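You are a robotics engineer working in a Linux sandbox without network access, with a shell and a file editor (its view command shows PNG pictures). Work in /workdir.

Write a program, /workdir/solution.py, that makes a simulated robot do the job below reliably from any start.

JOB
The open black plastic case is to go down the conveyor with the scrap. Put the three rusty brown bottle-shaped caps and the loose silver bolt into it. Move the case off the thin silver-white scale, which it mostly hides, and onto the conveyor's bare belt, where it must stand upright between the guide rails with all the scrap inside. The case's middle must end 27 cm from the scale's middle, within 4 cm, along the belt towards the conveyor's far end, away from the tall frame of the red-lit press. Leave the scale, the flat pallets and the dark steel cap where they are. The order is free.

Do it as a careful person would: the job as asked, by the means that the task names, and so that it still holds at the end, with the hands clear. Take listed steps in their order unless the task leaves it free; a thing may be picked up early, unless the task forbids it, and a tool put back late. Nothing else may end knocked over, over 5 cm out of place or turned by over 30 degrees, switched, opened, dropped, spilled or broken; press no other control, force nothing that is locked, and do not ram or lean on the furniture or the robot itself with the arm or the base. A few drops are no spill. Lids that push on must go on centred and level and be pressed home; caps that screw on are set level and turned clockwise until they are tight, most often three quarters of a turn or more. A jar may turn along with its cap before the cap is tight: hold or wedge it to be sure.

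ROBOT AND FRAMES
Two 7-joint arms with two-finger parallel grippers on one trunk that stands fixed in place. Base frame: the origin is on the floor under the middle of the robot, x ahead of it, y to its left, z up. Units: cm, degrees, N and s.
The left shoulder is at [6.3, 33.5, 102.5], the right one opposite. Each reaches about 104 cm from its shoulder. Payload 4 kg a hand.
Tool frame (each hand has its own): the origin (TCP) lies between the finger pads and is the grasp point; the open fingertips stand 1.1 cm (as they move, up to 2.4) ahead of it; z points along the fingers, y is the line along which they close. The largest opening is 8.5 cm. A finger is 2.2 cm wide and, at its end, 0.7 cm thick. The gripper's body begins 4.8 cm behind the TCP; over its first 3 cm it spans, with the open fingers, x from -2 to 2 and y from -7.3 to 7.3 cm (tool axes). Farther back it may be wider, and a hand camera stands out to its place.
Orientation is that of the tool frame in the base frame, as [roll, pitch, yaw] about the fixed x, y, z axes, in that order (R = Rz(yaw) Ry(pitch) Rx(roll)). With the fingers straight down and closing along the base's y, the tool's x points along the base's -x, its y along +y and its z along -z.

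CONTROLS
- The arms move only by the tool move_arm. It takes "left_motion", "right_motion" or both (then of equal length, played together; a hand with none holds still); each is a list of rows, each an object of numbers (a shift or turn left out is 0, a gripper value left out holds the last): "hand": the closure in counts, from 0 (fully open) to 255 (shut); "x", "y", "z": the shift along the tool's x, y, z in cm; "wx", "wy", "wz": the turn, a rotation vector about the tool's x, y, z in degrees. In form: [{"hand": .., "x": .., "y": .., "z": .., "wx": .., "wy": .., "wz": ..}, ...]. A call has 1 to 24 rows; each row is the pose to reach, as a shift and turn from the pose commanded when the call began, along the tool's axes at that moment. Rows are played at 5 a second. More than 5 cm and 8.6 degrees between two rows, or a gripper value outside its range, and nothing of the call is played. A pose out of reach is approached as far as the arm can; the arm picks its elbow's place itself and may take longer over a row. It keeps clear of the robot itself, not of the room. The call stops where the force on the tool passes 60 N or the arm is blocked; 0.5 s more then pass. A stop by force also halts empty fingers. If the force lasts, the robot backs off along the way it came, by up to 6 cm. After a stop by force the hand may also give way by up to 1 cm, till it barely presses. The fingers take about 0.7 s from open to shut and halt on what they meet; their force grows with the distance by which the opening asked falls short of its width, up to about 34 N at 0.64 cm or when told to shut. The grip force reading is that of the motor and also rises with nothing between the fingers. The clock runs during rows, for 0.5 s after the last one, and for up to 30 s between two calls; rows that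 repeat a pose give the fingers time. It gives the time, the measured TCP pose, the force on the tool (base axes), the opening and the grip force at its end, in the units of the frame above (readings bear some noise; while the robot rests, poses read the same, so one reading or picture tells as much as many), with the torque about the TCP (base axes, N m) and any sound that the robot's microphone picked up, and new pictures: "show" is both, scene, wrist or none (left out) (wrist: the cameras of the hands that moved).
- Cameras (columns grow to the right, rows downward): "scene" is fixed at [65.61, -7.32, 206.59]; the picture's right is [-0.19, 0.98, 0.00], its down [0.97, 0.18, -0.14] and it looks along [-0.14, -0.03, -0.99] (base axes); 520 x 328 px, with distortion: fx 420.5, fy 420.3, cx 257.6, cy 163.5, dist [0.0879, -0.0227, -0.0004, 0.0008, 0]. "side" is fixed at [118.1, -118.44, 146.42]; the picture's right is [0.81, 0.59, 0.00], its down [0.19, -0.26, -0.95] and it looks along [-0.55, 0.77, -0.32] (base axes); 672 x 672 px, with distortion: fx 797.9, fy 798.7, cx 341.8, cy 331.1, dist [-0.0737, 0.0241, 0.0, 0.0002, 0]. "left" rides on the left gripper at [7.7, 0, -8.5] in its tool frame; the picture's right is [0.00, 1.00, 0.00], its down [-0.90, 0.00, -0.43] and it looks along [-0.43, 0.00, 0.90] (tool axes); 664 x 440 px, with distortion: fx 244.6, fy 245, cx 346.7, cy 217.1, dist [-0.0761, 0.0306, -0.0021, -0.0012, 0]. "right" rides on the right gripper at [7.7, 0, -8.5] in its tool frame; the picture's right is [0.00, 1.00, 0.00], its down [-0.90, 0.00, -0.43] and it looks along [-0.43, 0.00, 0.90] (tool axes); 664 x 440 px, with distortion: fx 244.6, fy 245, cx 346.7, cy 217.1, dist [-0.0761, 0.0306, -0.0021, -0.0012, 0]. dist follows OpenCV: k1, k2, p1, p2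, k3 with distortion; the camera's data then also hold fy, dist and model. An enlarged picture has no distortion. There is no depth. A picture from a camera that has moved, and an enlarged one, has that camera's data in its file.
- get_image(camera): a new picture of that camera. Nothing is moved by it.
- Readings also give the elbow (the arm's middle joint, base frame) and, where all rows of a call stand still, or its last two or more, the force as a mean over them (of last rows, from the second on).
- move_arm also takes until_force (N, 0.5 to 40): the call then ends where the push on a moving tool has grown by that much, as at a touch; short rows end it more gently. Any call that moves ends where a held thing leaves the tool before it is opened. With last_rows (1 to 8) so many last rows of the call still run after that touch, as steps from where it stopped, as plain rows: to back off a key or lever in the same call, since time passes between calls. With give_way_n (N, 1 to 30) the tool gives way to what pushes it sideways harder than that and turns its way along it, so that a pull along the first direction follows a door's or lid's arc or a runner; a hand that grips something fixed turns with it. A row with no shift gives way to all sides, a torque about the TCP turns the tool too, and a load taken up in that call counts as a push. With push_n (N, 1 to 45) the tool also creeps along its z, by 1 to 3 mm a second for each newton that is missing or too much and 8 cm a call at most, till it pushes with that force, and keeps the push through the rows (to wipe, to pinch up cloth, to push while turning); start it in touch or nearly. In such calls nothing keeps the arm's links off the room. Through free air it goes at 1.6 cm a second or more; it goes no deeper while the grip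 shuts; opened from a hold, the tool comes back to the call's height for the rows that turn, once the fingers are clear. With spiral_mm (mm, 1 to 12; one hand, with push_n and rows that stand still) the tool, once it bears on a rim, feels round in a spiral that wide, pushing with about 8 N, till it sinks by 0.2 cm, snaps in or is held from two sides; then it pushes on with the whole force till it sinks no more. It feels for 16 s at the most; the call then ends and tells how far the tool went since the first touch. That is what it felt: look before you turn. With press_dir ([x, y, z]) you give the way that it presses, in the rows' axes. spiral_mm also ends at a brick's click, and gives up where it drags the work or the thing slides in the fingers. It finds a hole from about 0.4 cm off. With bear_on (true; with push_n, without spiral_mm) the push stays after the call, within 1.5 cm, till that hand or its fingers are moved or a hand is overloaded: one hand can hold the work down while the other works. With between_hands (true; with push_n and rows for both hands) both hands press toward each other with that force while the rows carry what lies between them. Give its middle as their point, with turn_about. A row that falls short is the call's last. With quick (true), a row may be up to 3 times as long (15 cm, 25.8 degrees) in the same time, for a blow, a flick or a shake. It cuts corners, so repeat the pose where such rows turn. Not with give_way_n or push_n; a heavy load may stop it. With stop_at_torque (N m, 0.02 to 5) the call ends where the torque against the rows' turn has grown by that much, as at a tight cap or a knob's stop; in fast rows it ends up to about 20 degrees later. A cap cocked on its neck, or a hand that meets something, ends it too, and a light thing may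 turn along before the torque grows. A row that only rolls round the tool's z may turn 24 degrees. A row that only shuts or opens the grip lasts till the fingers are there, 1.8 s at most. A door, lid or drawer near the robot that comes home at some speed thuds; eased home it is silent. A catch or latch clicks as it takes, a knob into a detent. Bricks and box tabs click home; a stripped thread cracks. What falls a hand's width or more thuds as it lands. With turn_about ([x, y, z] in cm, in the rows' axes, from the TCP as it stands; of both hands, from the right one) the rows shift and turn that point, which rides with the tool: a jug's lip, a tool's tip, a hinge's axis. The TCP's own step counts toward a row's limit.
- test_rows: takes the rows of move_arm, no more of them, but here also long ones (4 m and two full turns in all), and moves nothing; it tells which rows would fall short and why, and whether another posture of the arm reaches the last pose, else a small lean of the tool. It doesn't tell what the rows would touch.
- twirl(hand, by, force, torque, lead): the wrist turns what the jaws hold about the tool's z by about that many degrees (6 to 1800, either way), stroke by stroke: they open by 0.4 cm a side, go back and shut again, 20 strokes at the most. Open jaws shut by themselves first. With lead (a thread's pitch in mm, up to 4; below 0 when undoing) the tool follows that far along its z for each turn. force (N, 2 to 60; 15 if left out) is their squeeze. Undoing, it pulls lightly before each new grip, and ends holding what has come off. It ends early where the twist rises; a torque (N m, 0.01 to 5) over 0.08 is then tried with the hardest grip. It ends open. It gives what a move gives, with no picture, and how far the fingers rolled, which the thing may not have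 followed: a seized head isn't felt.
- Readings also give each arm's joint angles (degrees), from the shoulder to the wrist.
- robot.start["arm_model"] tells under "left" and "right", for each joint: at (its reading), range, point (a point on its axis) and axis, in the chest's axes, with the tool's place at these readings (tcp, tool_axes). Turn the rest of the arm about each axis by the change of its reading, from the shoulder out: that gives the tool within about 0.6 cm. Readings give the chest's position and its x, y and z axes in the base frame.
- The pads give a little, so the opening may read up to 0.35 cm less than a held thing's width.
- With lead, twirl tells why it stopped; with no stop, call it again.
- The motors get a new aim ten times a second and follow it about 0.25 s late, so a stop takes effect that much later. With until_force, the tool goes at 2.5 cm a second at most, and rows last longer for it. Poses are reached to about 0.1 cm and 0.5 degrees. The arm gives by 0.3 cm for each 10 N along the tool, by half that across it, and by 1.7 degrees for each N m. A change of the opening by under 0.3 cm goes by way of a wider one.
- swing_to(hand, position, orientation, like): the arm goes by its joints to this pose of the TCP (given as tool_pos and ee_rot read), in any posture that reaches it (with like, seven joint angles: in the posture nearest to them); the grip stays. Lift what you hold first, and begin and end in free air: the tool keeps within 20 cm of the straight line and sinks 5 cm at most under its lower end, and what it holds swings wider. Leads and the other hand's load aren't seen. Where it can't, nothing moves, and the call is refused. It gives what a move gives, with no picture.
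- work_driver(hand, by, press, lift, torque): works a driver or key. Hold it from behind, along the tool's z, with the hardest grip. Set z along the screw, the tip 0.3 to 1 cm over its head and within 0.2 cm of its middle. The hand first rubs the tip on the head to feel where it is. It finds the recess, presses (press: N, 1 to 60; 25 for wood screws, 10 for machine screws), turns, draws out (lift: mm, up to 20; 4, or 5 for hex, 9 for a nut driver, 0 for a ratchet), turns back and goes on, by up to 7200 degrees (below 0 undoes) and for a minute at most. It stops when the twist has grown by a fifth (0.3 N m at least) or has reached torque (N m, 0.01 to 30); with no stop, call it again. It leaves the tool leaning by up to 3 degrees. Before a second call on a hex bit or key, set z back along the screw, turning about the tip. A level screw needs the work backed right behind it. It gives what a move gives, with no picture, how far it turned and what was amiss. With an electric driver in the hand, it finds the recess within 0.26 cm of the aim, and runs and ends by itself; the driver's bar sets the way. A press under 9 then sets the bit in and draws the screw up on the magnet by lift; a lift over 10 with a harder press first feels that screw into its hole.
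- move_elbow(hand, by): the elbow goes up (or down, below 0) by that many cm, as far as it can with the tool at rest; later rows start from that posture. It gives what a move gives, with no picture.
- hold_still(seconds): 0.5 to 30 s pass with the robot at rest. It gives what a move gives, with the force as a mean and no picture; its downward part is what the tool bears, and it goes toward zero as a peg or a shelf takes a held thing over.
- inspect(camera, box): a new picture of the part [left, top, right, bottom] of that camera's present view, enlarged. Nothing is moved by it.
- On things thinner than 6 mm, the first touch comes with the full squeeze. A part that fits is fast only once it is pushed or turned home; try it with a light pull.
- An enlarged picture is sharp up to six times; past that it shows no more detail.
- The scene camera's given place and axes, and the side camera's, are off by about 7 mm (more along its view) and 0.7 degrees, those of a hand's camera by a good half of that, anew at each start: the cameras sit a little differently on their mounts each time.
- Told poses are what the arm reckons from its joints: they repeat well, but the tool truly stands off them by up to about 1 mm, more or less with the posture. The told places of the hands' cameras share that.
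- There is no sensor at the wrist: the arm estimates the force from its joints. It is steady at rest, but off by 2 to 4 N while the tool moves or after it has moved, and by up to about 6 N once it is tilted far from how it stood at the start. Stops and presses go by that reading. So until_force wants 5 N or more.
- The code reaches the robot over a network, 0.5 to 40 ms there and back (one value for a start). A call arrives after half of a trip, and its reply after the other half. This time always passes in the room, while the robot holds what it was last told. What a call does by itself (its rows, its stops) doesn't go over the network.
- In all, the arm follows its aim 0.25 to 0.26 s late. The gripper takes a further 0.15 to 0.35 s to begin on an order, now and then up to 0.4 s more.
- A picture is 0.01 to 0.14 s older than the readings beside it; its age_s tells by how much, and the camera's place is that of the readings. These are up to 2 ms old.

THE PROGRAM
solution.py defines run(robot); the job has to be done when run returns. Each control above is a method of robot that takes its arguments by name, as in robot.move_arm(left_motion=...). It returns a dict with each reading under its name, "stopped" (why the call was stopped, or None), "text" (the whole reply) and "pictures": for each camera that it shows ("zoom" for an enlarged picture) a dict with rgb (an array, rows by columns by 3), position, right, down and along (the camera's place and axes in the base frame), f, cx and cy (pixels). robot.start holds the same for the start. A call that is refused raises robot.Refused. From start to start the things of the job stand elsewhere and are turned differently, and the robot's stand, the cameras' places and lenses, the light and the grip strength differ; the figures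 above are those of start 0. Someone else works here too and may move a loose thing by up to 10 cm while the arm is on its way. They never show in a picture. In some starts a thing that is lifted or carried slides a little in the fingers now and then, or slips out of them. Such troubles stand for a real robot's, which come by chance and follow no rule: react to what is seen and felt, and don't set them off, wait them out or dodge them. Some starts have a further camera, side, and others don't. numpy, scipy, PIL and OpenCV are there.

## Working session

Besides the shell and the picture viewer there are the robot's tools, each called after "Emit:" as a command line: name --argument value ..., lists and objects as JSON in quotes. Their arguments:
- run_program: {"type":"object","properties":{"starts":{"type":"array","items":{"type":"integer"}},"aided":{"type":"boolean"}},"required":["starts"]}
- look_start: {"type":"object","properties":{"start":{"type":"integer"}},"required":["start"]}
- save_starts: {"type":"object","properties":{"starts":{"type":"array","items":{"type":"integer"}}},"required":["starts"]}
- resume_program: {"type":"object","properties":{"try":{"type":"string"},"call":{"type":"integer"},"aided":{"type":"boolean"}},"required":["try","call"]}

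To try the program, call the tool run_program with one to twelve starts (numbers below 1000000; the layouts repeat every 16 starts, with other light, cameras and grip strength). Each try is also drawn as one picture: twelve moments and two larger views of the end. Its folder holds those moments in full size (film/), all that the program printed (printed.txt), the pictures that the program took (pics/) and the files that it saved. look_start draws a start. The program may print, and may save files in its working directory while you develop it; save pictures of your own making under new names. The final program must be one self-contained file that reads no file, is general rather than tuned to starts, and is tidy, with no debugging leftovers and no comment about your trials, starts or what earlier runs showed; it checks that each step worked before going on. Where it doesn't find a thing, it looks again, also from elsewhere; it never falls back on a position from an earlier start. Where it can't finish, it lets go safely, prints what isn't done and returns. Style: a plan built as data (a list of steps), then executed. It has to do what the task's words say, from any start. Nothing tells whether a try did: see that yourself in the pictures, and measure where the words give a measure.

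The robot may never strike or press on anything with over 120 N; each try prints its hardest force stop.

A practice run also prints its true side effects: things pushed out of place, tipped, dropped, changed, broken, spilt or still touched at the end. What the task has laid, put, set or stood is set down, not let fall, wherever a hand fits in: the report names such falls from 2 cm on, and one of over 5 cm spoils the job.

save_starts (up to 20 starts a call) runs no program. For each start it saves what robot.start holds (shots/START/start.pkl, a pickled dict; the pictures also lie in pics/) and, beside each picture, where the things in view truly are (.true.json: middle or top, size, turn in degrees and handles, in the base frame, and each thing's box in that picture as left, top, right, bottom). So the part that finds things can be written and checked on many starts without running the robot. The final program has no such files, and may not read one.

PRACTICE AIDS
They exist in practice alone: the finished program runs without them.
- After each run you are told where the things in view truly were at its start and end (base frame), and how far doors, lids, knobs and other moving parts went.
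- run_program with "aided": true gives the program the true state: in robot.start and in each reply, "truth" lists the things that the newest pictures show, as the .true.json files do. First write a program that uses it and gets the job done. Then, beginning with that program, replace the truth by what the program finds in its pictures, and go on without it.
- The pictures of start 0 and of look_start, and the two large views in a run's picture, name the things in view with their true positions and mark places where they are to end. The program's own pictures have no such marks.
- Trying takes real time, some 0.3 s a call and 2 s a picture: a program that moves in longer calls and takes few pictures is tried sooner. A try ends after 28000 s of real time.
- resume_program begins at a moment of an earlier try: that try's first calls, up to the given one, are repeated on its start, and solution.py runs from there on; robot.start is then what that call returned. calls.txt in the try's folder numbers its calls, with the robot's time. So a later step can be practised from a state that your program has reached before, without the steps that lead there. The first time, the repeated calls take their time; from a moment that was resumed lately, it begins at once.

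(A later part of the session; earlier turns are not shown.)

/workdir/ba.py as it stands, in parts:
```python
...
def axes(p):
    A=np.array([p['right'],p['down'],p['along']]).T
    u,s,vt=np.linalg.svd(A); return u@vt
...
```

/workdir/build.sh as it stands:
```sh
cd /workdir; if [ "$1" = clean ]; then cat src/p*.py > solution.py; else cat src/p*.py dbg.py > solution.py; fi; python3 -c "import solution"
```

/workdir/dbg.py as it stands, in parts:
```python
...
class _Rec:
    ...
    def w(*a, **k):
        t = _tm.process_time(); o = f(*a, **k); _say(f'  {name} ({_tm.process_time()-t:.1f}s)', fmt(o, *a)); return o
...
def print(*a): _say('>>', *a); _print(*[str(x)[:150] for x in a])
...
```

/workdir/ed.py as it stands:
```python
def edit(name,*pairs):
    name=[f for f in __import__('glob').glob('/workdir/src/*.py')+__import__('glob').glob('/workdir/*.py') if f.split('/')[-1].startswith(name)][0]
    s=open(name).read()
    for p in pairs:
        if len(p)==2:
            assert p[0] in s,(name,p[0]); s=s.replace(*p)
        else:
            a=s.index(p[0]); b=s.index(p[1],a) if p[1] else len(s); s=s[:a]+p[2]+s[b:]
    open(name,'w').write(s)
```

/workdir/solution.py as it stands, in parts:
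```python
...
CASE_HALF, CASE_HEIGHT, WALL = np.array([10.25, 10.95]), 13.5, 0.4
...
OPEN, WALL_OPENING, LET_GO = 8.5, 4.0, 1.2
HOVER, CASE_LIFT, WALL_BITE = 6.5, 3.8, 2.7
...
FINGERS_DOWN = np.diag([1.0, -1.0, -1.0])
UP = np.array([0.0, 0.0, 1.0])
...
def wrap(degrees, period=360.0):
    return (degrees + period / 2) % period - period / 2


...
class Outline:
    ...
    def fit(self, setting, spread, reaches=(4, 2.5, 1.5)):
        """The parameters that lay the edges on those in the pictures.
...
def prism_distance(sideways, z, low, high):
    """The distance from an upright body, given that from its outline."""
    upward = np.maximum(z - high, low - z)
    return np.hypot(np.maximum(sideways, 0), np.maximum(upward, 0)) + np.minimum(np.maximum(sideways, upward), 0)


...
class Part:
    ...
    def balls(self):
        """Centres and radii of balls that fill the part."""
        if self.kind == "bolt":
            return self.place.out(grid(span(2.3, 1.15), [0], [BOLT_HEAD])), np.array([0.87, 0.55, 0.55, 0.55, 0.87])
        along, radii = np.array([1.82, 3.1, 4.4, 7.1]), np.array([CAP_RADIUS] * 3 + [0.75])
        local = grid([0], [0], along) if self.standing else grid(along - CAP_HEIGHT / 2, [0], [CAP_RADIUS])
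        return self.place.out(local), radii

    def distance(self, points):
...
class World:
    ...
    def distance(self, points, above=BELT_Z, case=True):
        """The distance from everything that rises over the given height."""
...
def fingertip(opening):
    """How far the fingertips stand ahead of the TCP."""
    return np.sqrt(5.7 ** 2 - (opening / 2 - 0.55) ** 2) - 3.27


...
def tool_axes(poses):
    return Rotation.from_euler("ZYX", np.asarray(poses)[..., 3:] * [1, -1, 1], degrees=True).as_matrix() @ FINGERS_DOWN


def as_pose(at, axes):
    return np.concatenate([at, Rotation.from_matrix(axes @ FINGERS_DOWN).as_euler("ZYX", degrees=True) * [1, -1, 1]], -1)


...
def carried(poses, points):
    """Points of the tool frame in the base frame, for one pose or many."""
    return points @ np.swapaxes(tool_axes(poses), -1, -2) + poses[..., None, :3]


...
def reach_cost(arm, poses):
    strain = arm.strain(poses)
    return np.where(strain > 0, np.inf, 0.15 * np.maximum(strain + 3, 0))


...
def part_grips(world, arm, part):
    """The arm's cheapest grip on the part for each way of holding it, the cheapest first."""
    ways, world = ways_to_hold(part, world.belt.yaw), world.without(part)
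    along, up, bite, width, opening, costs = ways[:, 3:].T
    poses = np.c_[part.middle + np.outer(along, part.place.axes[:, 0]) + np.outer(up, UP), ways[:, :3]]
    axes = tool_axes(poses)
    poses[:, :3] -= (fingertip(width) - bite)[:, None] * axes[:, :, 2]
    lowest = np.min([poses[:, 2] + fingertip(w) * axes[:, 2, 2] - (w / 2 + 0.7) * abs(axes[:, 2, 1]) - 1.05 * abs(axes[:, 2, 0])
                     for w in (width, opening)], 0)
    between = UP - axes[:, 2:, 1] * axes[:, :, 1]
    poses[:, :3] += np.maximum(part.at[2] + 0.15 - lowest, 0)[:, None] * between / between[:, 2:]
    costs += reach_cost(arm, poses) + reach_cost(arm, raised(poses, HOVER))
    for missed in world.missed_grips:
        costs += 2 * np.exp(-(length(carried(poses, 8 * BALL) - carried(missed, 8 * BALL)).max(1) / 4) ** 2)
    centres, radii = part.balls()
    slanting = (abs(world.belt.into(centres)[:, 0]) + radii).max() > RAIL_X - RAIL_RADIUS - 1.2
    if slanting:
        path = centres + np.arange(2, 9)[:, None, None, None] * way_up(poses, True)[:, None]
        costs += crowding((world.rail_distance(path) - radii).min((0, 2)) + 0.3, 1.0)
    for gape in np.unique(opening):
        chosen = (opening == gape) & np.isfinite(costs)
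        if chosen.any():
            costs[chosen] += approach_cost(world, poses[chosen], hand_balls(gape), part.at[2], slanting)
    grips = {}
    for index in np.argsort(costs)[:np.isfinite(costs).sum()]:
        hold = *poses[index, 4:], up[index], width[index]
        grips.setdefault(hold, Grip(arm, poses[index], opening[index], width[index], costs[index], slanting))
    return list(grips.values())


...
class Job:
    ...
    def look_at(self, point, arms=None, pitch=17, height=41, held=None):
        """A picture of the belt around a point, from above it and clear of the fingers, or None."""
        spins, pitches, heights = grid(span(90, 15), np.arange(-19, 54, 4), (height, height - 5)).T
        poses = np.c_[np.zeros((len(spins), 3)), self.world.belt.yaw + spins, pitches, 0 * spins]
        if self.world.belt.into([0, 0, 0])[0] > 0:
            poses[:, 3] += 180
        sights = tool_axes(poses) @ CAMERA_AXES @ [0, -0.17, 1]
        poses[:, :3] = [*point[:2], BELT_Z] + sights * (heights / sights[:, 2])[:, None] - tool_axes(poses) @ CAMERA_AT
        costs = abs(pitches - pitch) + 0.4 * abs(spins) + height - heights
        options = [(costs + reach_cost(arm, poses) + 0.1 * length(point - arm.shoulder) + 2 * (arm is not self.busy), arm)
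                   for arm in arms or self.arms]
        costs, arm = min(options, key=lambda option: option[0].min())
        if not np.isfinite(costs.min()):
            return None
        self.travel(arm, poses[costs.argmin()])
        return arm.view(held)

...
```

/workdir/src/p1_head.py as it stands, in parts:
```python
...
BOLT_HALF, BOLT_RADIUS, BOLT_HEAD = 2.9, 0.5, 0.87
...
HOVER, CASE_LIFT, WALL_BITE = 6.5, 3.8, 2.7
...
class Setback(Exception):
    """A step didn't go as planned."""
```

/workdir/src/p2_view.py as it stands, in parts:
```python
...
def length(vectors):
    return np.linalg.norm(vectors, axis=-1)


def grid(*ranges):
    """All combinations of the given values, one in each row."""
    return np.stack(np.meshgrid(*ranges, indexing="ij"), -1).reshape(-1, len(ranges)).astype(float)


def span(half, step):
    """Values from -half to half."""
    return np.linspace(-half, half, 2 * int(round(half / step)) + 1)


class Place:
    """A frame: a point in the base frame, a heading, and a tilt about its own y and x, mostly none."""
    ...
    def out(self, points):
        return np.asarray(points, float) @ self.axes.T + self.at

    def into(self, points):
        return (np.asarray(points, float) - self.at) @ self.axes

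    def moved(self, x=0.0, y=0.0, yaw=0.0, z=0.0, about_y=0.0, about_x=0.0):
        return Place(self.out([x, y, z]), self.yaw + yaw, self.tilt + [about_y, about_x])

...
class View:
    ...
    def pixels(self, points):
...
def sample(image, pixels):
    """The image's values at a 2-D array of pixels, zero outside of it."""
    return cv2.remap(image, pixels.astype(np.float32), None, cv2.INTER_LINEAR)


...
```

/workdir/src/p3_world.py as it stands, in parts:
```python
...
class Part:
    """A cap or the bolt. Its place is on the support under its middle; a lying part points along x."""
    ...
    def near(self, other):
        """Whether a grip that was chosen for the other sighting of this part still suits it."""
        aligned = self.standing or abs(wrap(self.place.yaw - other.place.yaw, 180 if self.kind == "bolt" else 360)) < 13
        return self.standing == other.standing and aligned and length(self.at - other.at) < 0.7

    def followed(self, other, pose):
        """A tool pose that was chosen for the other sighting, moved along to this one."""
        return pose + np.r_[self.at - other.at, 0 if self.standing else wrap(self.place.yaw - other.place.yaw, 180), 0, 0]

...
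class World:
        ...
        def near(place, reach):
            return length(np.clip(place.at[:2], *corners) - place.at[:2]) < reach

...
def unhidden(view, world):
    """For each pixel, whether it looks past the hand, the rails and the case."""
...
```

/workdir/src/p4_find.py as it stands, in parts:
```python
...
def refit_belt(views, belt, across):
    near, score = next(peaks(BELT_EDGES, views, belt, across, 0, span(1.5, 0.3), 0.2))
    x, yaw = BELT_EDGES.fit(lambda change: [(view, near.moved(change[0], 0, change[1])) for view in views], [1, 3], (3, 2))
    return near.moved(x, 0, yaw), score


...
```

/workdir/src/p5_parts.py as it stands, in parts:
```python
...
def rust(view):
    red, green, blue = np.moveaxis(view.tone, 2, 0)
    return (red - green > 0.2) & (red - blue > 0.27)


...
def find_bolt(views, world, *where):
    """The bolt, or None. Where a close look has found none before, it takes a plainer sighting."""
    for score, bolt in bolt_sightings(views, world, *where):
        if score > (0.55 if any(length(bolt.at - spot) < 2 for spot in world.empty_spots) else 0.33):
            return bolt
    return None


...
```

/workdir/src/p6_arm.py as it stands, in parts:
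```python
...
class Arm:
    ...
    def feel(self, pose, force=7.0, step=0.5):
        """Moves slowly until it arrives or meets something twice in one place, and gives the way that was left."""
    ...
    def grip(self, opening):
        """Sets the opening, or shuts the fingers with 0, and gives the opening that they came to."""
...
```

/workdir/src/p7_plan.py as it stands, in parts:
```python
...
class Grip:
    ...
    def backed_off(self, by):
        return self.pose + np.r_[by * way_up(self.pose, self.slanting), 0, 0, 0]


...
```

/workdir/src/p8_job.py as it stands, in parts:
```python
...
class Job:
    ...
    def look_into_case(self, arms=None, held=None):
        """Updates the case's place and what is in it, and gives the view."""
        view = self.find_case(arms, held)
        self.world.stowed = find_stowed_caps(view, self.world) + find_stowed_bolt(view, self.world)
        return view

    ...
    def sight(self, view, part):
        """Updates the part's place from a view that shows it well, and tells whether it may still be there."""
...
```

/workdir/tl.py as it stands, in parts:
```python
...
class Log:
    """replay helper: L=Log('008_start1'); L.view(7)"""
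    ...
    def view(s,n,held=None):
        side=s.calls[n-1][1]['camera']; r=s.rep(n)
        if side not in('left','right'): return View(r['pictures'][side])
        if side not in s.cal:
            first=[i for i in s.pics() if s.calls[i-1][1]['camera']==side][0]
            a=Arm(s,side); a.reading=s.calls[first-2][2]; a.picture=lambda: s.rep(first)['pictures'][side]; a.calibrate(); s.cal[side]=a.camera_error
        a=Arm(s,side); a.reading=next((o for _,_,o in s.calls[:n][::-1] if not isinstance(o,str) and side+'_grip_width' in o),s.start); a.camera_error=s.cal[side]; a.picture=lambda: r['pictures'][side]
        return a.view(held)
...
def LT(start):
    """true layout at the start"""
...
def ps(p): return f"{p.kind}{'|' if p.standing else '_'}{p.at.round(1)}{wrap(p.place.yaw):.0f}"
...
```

View /workdir/v/a.png

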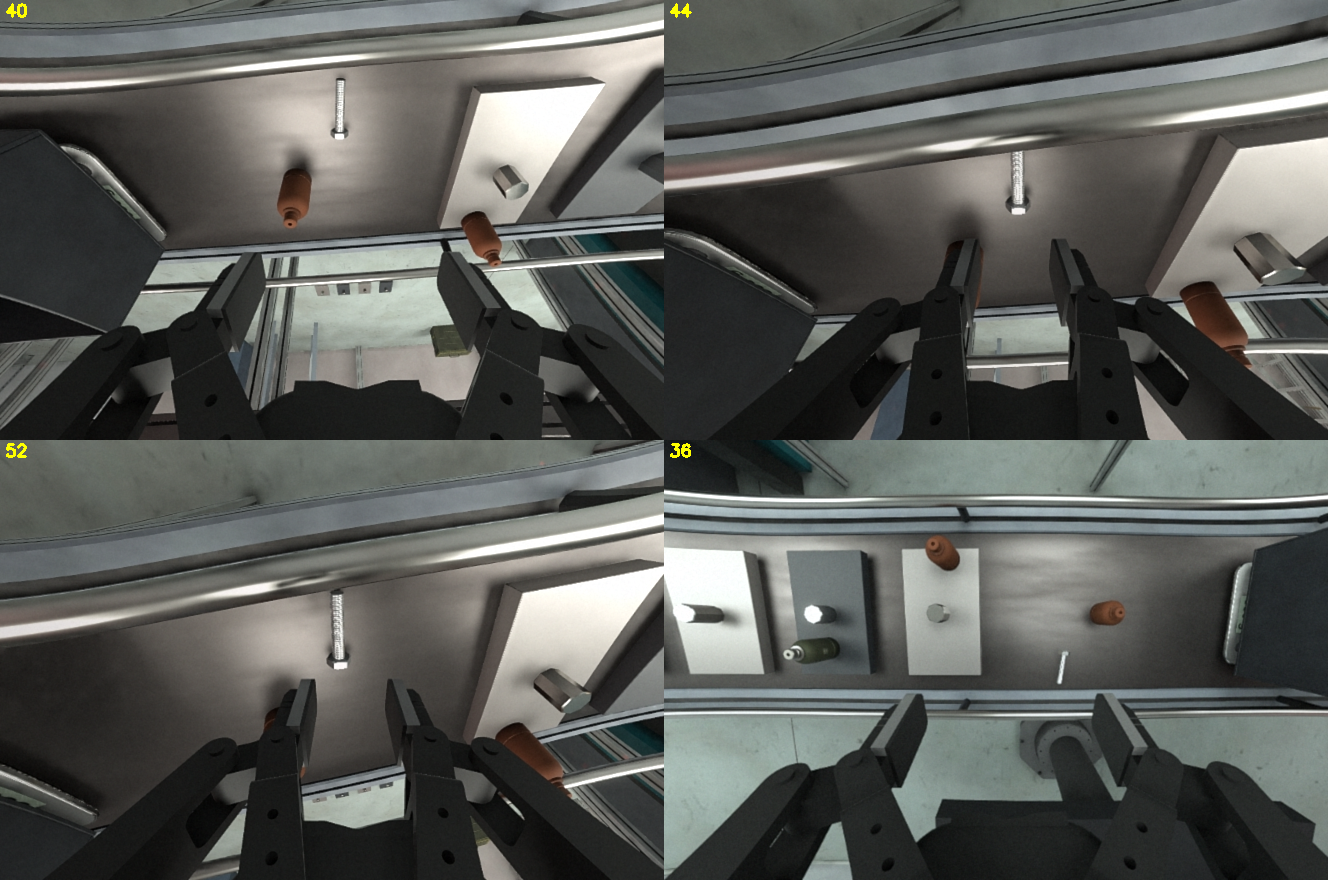

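```bash
cd /workdir && cat tl.py && python3 - <<'E'
from ed import edit
edit('p3',('''    def support(self, point):''','''    def found_empty(self, point):
        """Whether a close look has failed to show a part at this point before."""
        return any(length(point - spot) < 2 for spot in self.empty_spots)

    def support(self, point):'''))
edit('p5',('''(0.55 if any(length(bolt.at - spot) < 2 for spot in world.empty_spots) else 0.33)''','''(0.55 if world.found_empty(bolt.at) else 0.33)'''),
('''def find_stowed_bolt(view, world):''','''def find_bolt_again(view, world, bolt):
    """The bolt near where it was, or None. If an end is hidden, a small shift along its length isn't believed."""
    seen = find_bolt([view], world, bolt.at, (15, 15))
    ends = view.pixels(bolt.place.out(grid(span(BOLT_HALF + 0.4, 1), [0], [BOLT_HEAD])))
    if seen and length(seen.at - bolt.at) < 2.5 and sample(unhidden(view, world) * ~rust(view), ends[None]).min() < 0.5:
        seen.place = seen.place.moved(seen.place.into(bolt.at)[0])
    return seen


def find_stowed_bolt(view, world):'''))
edit('p8',('''find_bolt([view], self.world, part.at, (15, 15))''','''find_bolt_again(view, self.world, part)'''),
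('''            self.sight(arm.view(), part)
            if part.near(was):''','''        raise Setback(f"the {part.kind} is seen in another''','''            self.sight(arm.view(), part)
            if not part.near(was):
                continue
            arm.grip(grip.opening)
            blocked = arm.feel(part.followed(was, grip.backed_off(HOVER)))
            there = blocked or self.sight(arm.view(), part) or self.world.found_empty(part.at)
            if there and not blocked and part.near(was):
                return replace(grip, pose=part.followed(was, grip.pose))
            self.world.missed_grips.append(grip.pose)
            if blocked:
                raise Setback(f"the hand met something on its way down to the {part.kind}")
            if not there:
                self.world.empty_spots.append(part.at)
                raise Setback(f"the {part.kind} isn't where it was seen")
'''))
E
sh build.sh; sed -n '/def reach_for/,/def pick_up/p' src/p8_job.py; cat t_bolt.py | head -40
```

```text
import glob,pickle,time,sys
exec(''.join(open(f).read() for f in sorted(glob.glob('/workdir/src/p*.py'))))
from util import sheet,load
import util
def truth(T):
    c=[t for t in T if 'bin' in t['name']][0]; cv=[t for t in T if 'side conv' in t['name']][0]
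    belt=Place([*cv['centre'][:2],83.5],cv['yaw']).moved(8.0); belt=belt.moved(y=belt.into([0,0,0])[1])
    return belt,Place([*c['centre'][:2],85.3],c['yaw']).moved(y=.9)
def starts(): return sorted(int(f.split('/')[-1]) for f in glob.glob('/workdir/shots/*'))
def flat(v,place,ax,ra,rb,k):
    A,B=np.meshgrid(np.arange(*ra,1/k),np.arange(*rb,1/k)); P=np.zeros(A.shape+(3,)); P[...,ax[0]]=A; P[...,ax[1]]=B
    return cv2.remap(v.rgb,v.pixels(place.out(P)).astype(np.float32),None,cv2.INTER_CUBIC)[:,:,::-1].copy()
def datasets():
    C=pickle.load(open('/workdir/cal.pkl','rb'))
    for f in sorted(glob.glob('runs/00[67]*/data.pkl')):
        D=pickle.load(open(f,'rb')); V={}
        for k,r in D.items():
            for h in('left','right'):
                if h in r['pictures'] and (f,h) in C and k!='start':
                    v=View(r['pictures'][h]).corrected(C[f,h]); v.clear[245:,:280]=0; v.clear[245:,410:]=0; v.clear[365:]=0; V[k]=v
        T={}
        for r in D.values():
            for t in r['truth']: T[t['name'],tuple(t['centre'])]=t
        yield f[9:-9],D,V,list(T.values())
np.set_printoptions(precision=2,suppress=True,linewidth=200)
def err(p,q): return np.r_[q.into(p.at)[:2],wrap(p.yaw-q.yaw)]
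def unpack(o):
    o=dict(o); o['pictures']={c:dict(p,rgb=cv2.imdecode(p['rgb'],1)) for c,p in o['pictures'].items()}; return o
class Log:
    """replay helper: L=Log('008_start1'); L.view(7)"""
    def __init__(s,name):
        s.start,s.calls=pickle.load(open(f'/workdir/runs/{name}/log.pkl','rb')); s.start=unpack(s.start); s.name=name; s.cal={}
    def rep(s,n): return unpack(s.calls[n-1][2])
    def pics(s): return [i+1 for i,(n,k,o) in enumerate(s.calls) if n=='get_image' and k['camera'] in('left','right')]
    def view(s,n,held=None):
        side=s.calls[n-1][1]['camera']; r=s.rep(n)
        if side not in('left','right'): return View(r['pictures'][side])
        if side not in s.cal:
            first=[i for i in s.pics() if s.calls[i-1][1]['camera']==side][0]
            a=Arm(s,side); a.reading=s.calls[first-2][2]; a.picture=lambda: s.rep(first)['pictures'][side]; a.calibrate(); s.cal[side]=a.camera_error
        a=Arm(s,side); a.reading=next((o for _,_,o in s.calls[:n][::-1] if not isinstance(o,str) and side+'_grip_width' in o),s.start); a.camera_error=s.cal[side]; a.picture=lambda: r['pictures'][side]
        return a.view(held)
def bgr(v,g=1): return (255*(v.rgb[:,:,::-1]/255.)**g).astype(np.uint8).copy()
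def LT(start):
    """true layout at the start"""
    T={}
    for s in (start%16,):
        for t in load(s)[1]: T[t['name'],tuple(np.round(t['centre']))]=t
    T=list(T.values()); belt,case=truth(T); scale=case.level_at(83.5).moved(y=2)
    belt=Place(belt.out([0.45,0,0]),belt.yaw+1.25)
    pal=[scale.moved(x,y,1.25) for x,y in((-1.1,59),(-1.5,77.6),(-1.9,96.2),(-2.3,114.8),(.8,-34.2),(1.2,-52.8),(1.6,-71.4),(2,-90))]
    w=World(belt,case,scale,pal)
    w.loose=[Part('cap',Place([*t['centre'][:2],t['centre'][2]-3.9]),True) for t in T if 'rusty' in t['name']]+[Part('bolt',Place([*t['centre'][:2],83.5],t['yaw'])) for t in T if t['name']=='bolt']
    w.others=[Part('cap',scale.moved(-7,78.1,z=2),True)]
    return w
def ps(p): return f"{p.kind}{'|' if p.standing else '_'}{p.at.round(1)}{wrap(p.place.yaw):.0f}"
def surveys(pat='009*'):
    import os
    for f in sorted(glob.glob(f'/workdir/runs/{pat}/log.pkl')):
        name=f.split('/')[-2]; L=Log(name); yield int(name.split('start')[1]),L
def draw(im,v,ol,place,col):
    for p in v.pixels(place.out(ol.points)).reshape(-1,2): cv2.circle(im,tuple(np.round(p).astype(int)),1,col,-1)
    return im
    def reach_for(self, part, spots):
        """Brings an open hand just over the part, following it if it has been moved, and gives the grip."""
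        for _ in range(6):
            grip = best_transfer(self.world, self.arms, part, spots())
            if not grip:
                raise Setback(f"no hand can get at the {part.kind} and take it where it is to go")
            arm, was = grip.arm, replace(part)
            self.travel(arm, grip.backed_off(FREE_HEIGHT - grip.pose[2]))
            arm.grip(OPEN)
            self.sight(arm.view(), part)
            if not part.near(was):
                continue
            arm.grip(grip.opening)
            blocked = arm.feel(part.followed(was, grip.backed_off(HOVER)))
            there = blocked or self.sight(arm.view(), part) or self.world.found_empty(part.at)
            if there and not blocked and part.near(was):
                return replace(grip, pose=part.followed(was, grip.pose))
            self.world.missed_grips.append(grip.pose)
            if blocked:
                raise Setback(f"the hand met something on its way down to the {part.kind}")
            if not there:
                self.world.empty_spots.append(part.at)
                raise Setback(f"the {part.kind} isn't where it was seen")
        raise Setback(f"the {part.kind} is seen in another place at every look")

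    def pick_up(self, part, spots):
from tl import *
from multiprocessing import Pool
def one(a):
    s,name=a; L=Log(name); w=LT(s); b=[p for p in w.loose if p.kind=='bolt'][0]
    V=[L.view(n) for n in L.pics()[2:6]]; w.belt=refit_belt(V,w.belt,1)[0]
    S=bolt_sightings(V,w)
    return s,round(max([k for k,p in S if length(p.at-b.at)<1],default=0),2),max([(round(k,2),w.belt.into(p.at).round(0).tolist()) for k,p in S if length(p.at-b.at)>4],default=0)
if __name__=='__main__':
    for r in Pool(4).map(one,[(s,L.name) for s,L in surveys('01[1-3]*')]): print(r,end=' ')
    L=Log('013_start101'); w=LT(101); V=[L.view(n) for n in (31,34,38,40,43)]; w.belt=refit_belt(V,w.belt,1)[0]
    for v in V: print([(round(k,2),ps(p)) for k,p in bolt_sightings([v],w)])
```

```bash
cd /workdir && python3 - <<'E'
from ed import edit
edit('p8',('''        self.busy = None
        self.held = None
''','''        self.busy, self.held, self.set_down = None, None, 0
'''),
('''        count = len(self.world.stowed)
        self.look_into_case([arm])''','''        self.set_down += 1
        count = len(self.world.stowed)
        self.look_into_case([arm])'''),
('''        return notes + ([] if case_arrived''','''        notes += ["a part fell into the case instead of being set down"] * (len(self.world.stowed) - self.set_down)
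        return notes + ([] if case_arrived'''))
E
sh build.sh; cat > x.py <<'E'
from tl import *
import re
L=Log('020_start162'); w=LT(162); w.belt=refit_belt([L.view(n) for n in (29,31,33,36)],w.belt,1)[0]
b=Part('bolt',Place([55.9,20.1,83.5],173))
for n in (40,44,52): print(n,ps(find_bolt_again(L.view(n),w,b)))
sc=[]
for f in sorted(glob.glob('runs/0[12]*/trace.txt')):
    T=open(f).read()
    m=re.findall(r'bolt_sightings \S+ \[\((\S+), [^\n]*\n  sight',T)
    if m: sc.append((min(map(float,m)),f.split('/')[1]))
print(sorted(sc)[:14], len(sc))
E
python3 x.py
```

```text
40 bolt_[56.1 20.1 83.5]177
44 bolt_[55.9 20.3 83.5]173
52 bolt_[55.9 20.2 83.5]177
[(0.3, '017_start131'), (0.35, '020_start162'), (0.38, '014_start101'), (0.38, '020_start161'), (0.4, '013_start109'), (0.41, '012_start13'), (0.42, '020_start157'), (0.44, '013_start100'), (0.44, '018_start141'), (0.45, '011_start7'), (0.46, '019_start155'), (0.47, '012_start11'), (0.49, '019_start154'), (0.5, '018_start150')] 77
```

```bash
cd /workdir && sh build.sh clean && awk 'length>120{print NR": "length": "$0}' solution.py; python3 - <<'E'
import ast,re
s=open('/workdir/solution.py').read(); t=ast.parse(s)
names=set()
for n in ast.walk(t):
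    if isinstance(n,(ast.FunctionDef,ast.ClassDef)): names.add(n.name)
    if isinstance(n,ast.Name) and isinstance(n.ctx,ast.Store): names.add(n.id)
    if isinstance(n,ast.alias): names.add(n.asname or n.name)
    if isinstance(n,ast.arg): names.add(n.arg)
print([n for n in names if len(re.findall(r'\b'+n+r'\b',s))<2])
for f in ast.walk(t):
    if isinstance(f,ast.FunctionDef):
        st={n.id for n in ast.walk(f) if isinstance(n,ast.Name) and isinstance(n.ctx,ast.Store)}|{a.arg for a in f.args.args}
        ld={n.id for n in ast.walk(f) if isinstance(n,ast.Name) and isinstance(n.ctx,ast.Load)}
        if st-ld-{'_','self'}: print(f.name,st-ld-{'_','self'})
E
python3 -m pyflakes solution.py 2>&1 | head
```

```text
287: 122:         return pose + np.r_[self.at - other.at, 0 if self.standing else wrap(self.place.yaw - other.place.yaw, 180), 0, 0]
338: 126:         return replace(self, loose=[p for p in self.loose if p is not part], stowed=[p for p in self.stowed if p is not part])
350: 130:         return np.minimum(prism_distance(walls, local[..., 2], 0, CASE_HEIGHT), prism_distance(handle, local[..., 2], 10.4, 12.4))
384: 123:     quarter = [(0.73, y + 0.37, tip - 0.37, 0.4), (0.9, y + 0.95, tip - 4.5, 0.9), (1.05, y / 2 + 1.1, tip / 2 - 6.1, 0.9)]
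389: 129:     half += [(0, 0.8, -6.8, 2.05), (0, 2.3, -8.4, 2.05), (-4.5, 0.9, -8.9, 1.15), (-4.5, 0.9, -10.9, 1.15), (6.3, 3, -14.9, 1.6)]
526: 123:     x, yaw = BELT_EDGES.fit(lambda change: [(view, near.moved(change[0], 0, change[1])) for view in views], [1, 3], (3, 2))
551: 130:             place = rough.moved(*CASE_INSIDE.fit(lambda change: [(view, rough.moved(*change))], [1, 1, 3, 1, 3, 3], (7, 5, 3, 2)))
619: 123:                 fit = least_squares(misses, [*middle, start], loss="soft_l1", f_scale=0.1, x_scale=[1, 1, 20], max_nfev=12)
621: 123:                 fits.append((abs(fit.fun).mean() + 0.03 * abs(world.support(cap.at) - level) + 0.02 * (not standing), cap))
644: 123:                     seen.append((misfit + 0.5 * hidden + 0.2 * slant + length(rough - view.origin) / 300, cap, view, blob))
776: 121:     return np.concatenate([at, Rotation.from_matrix(axes @ FINGERS_DOWN).as_euler("ZYX", degrees=True) * [1, -1, 1]], -1)
980: 123:             gaps[free] = np.minimum(gaps[free], (world.distance(centres[free] + up * ways[free], level) - balls[1]).min(1))
990: 123:     """Rows of spin, pitch, roll, the aim's shift along and up, how far the fingers reach past it, width, opening, cost."""
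998: 125:         by_ends = grid((-101, -90, -79, 79, 90, 101), range(-35, 50, 7), [0], [0], [0], [0.65], [2 * BOLT_HALF], (OPEN, 7.4))
1005: 126:     costs = abs(pitch) / 20 + abs(roll) / 7 + abs(wrap(turn, 90)) / 12 + 0.7 * abs(along) + 0.5 * (2.7 + width - opening) ** 2
1017: 128:     lowest = np.min([poses[:, 2] + fingertip(w) * axes[:, 2, 2] - (w / 2 + 0.7) * abs(axes[:, 2, 1]) - 1.05 * abs(axes[:, 2, 0])
1114: 125:     points = np.concatenate([carried(poses, hand[0]), carried(poses, centres), carried(poses, centres) - part.slack * UP], 1)
1149: 131:                 pose = as_pose(case.out([x, y, CASE_HEIGHT - WALL_BITE]), case.axes @ tool_axes([0, 0, 0, along + flip, pitch, 0]))
1151: 126:                 cost = abs(pitch) / 20 + reach_cost(arm, np.r_[[pose, down], np.linspace(lifted, over, 7)]).max() + abs(y) / 4
1162: 125:     places = [Place(case.at + share * (spot.at - case.at), case.yaw + share * wrap(spot.yaw - case.yaw)) for share in shares]
1258: 122:         options = [(costs + reach_cost(arm, poses) + 0.1 * length(point - arm.shoulder) + 2 * (arm is not self.busy), arm)
[]
python3.13: No module named pyflakes
```

```bash
cd /workdir && cp -r src src_bak && python3 t_plan.py > /tmp/plan_before.txt 2>&1; python3 - <<'E'
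from ed import edit
edit('p3',
('''        return pose + np.r_[self.at - other.at, 0 if self.standing else wrap(self.place.yaw - other.place.yaw, 180), 0, 0]''',
'''        turn = 0 if self.standing else wrap(self.place.yaw - other.place.yaw, 180)
        return pose + np.r_[self.at - other.at, turn, 0, 0]'''),
('''        return replace(self, loose=[p for p in self.loose if p is not part], stowed=[p for p in self.stowed if p is not part])''',
'''        return replace(self, loose=[p for p in self.loose if p is not part],
                       stowed=[p for p in self.stowed if p is not part])'''),
('''CASE_HEIGHT), prism_distance(handle,''','''CASE_HEIGHT),
                          prism_distance(handle,'''),
('''tip - 4.5, 0.9), (1.05,''','''tip - 4.5, 0.9),
               (1.05,'''),
('''(-4.5, 0.9, -10.9, 1.15), (6.3,''','''(-4.5, 0.9, -10.9, 1.15),
             (6.3,'''))
edit('p4',
('''for view in views], [1, 3], (3, 2))''','''for view in views],
                            [1, 3], (3, 2))'''),
('''rough.moved(*change))], [1, 1, 3, 1, 3, 3]''','''rough.moved(*change))],
                                                 [1, 1, 3, 1, 3, 3]'''))
edit('p5',
('''f_scale=0.1, x_scale=[1, 1, 20], max_nfev=12)''','''f_scale=0.1,
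                                    x_scale=[1, 1, 20], max_nfev=12)'''),
('''                fits.append((abs(fit.fun).mean() + 0.03 * abs(world.support(cap.at) - level) + 0.02 * (not standing), cap))''',
'''                doubt = 0.03 * abs(world.support(cap.at) - level) + 0.02 * (not standing)
                fits.append((abs(fit.fun).mean() + doubt, cap))'''),
('''                    seen.append((misfit + 0.5 * hidden + 0.2 * slant + length(rough - view.origin) / 300, cap, view, blob))''',
'''                    doubt = misfit + 0.5 * hidden + 0.2 * slant + length(rough - view.origin) / 300
                    seen.append((doubt, cap, view, blob))'''))
edit('p6',
('''    return np.concatenate([at, Rotation.from_matrix(axes @ FINGERS_DOWN).as_euler("ZYX", degrees=True) * [1, -1, 1]], -1)''',
'''    angles = Rotation.from_matrix(axes @ FINGERS_DOWN).as_euler("ZYX", degrees=True)
    return np.concatenate([at, angles * [1, -1, 1]], -1)'''))
edit('p7',
('''            gaps[free] = np.minimum(gaps[free], (world.distance(centres[free] + up * ways[free], level) - balls[1]).min(1))''',
'''            room = world.distance(centres[free] + up * ways[free], level) - balls[1]
            gaps[free] = np.minimum(gaps[free], room.min(1))'''),
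('''    """Rows of spin, pitch, roll, the aim's shift along and up, how far the fingers reach past it, width, opening, cost."""''',
'''    """Rows of spin, pitch, roll, the aim's shift along and up, the fingers' reach past it, width, opening, cost."""'''),
('''[0], [0], [0], [0.65], [2 * BOLT_HALF], (OPEN, 7.4))''','''[0], [0], [0], [0.65],
                       [2 * BOLT_HALF], (OPEN, 7.4))'''),
(''' + 0.7 * abs(along) + 0.5 * (2.7 + width - opening) ** 2''',''' + 0.7 * abs(along)
    costs += 0.5 * (2.7 + width - opening) ** 2'''),
('''    lowest = np.min([poses[:, 2]''','''    between = UP''','''    lowest = poses[:, 2] - 1.05 * abs(axes[:, 2, 0])
    lowest += np.min([fingertip(w) * axes[:, 2, 2] - (w / 2 + 0.7) * abs(axes[:, 2, 1]) for w in (width, opening)], 0)
'''),
('''    points = np.concatenate([carried(poses, hand[0]), carried(poses, centres), carried(poses, centres) - part.slack * UP], 1)''',
'''    load = carried(poses, centres)
    points = np.concatenate([carried(poses, hand[0]), load, load - part.slack * UP], 1)'''),
('''                pose = as_pose(case.out([x, y, CASE_HEIGHT - WALL_BITE]), case.axes @ tool_axes([0, 0, 0, along + flip, pitch, 0]))''',
'''                axes = case.axes @ tool_axes([0, 0, 0, along + flip, pitch, 0])
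                pose = as_pose(case.out([x, y, CASE_HEIGHT - WALL_BITE]), axes)'''),
('''                cost = abs(pitch) / 20 + reach_cost(arm, np.r_[[pose, down], np.linspace(lifted, over, 7)]).max() + abs(y) / 4''',
'''                way = np.r_[[pose, down], np.linspace(lifted, over, 7)]
                cost = abs(pitch) / 20 + reach_cost(arm, way).max() + abs(y) / 4'''),
('''wrap(spot.yaw - case.yaw)) for share in shares]''','''wrap(spot.yaw - case.yaw))
              for share in shares]'''))
edit('p8',
('''        options = [(costs + reach_cost(arm, poses) + 0.1''','''        costs, arm = min(options''','''        detours = {arm: 0.1 * length(point - arm.shoulder) + 2 * (arm is not self.busy) for arm in arms or self.arms}
        options = [(costs + reach_cost(arm, poses) + detour, arm) for arm, detour in detours.items()]
'''))
E
sh build.sh clean; awk 'length>120{print NR": "length": "$0}' solution.py; python3 t_plan.py > /tmp/plan_after.txt 2>&1; diff <(sed -E 's/[0-9.]+s\b//g' /tmp/plan_before.txt) <(sed -E 's/[0-9.]+s\b//g' /tmp/plan_after.txt) | head -6 | cut -c1-200; wc -l /tmp/plan_after.txt; head -2 /tmp/plan_after.txt | cut -c1-200; grep -n -i -e truth -e 'open(' -e pickle -e '_say' solution.py; tail -5 solution.py; md5sum solution.py
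```

```text
16 /tmp/plan_after.txt
0 True [4s] cap r p34 1.5+1.4; CASE@27 r[-10.   0.] p10 bolt l p0 1.4+0.8; cap r p26 1.0+0.8; cap l p10 0.2+1.2;
1 True [3s] bolt r p0 0.2+1.7; CASE@27 r[-10.   0.] p-0 cap r p18 0.6+1.0; cap l p10 0.2+0.5; cap l p26 1.0+0.0;
        job.use(None)
    except Setback as setback:
        print(f"The hand isn't back at rest: {setback}")
    undone = job.left_undone()
    print("Not done: " + "; ".join(undone) if undone else "Done: the case stands at its goal with all the scrap in it.")
5e044b0753edd50fa3532fb3a03c961f  solution.py
```

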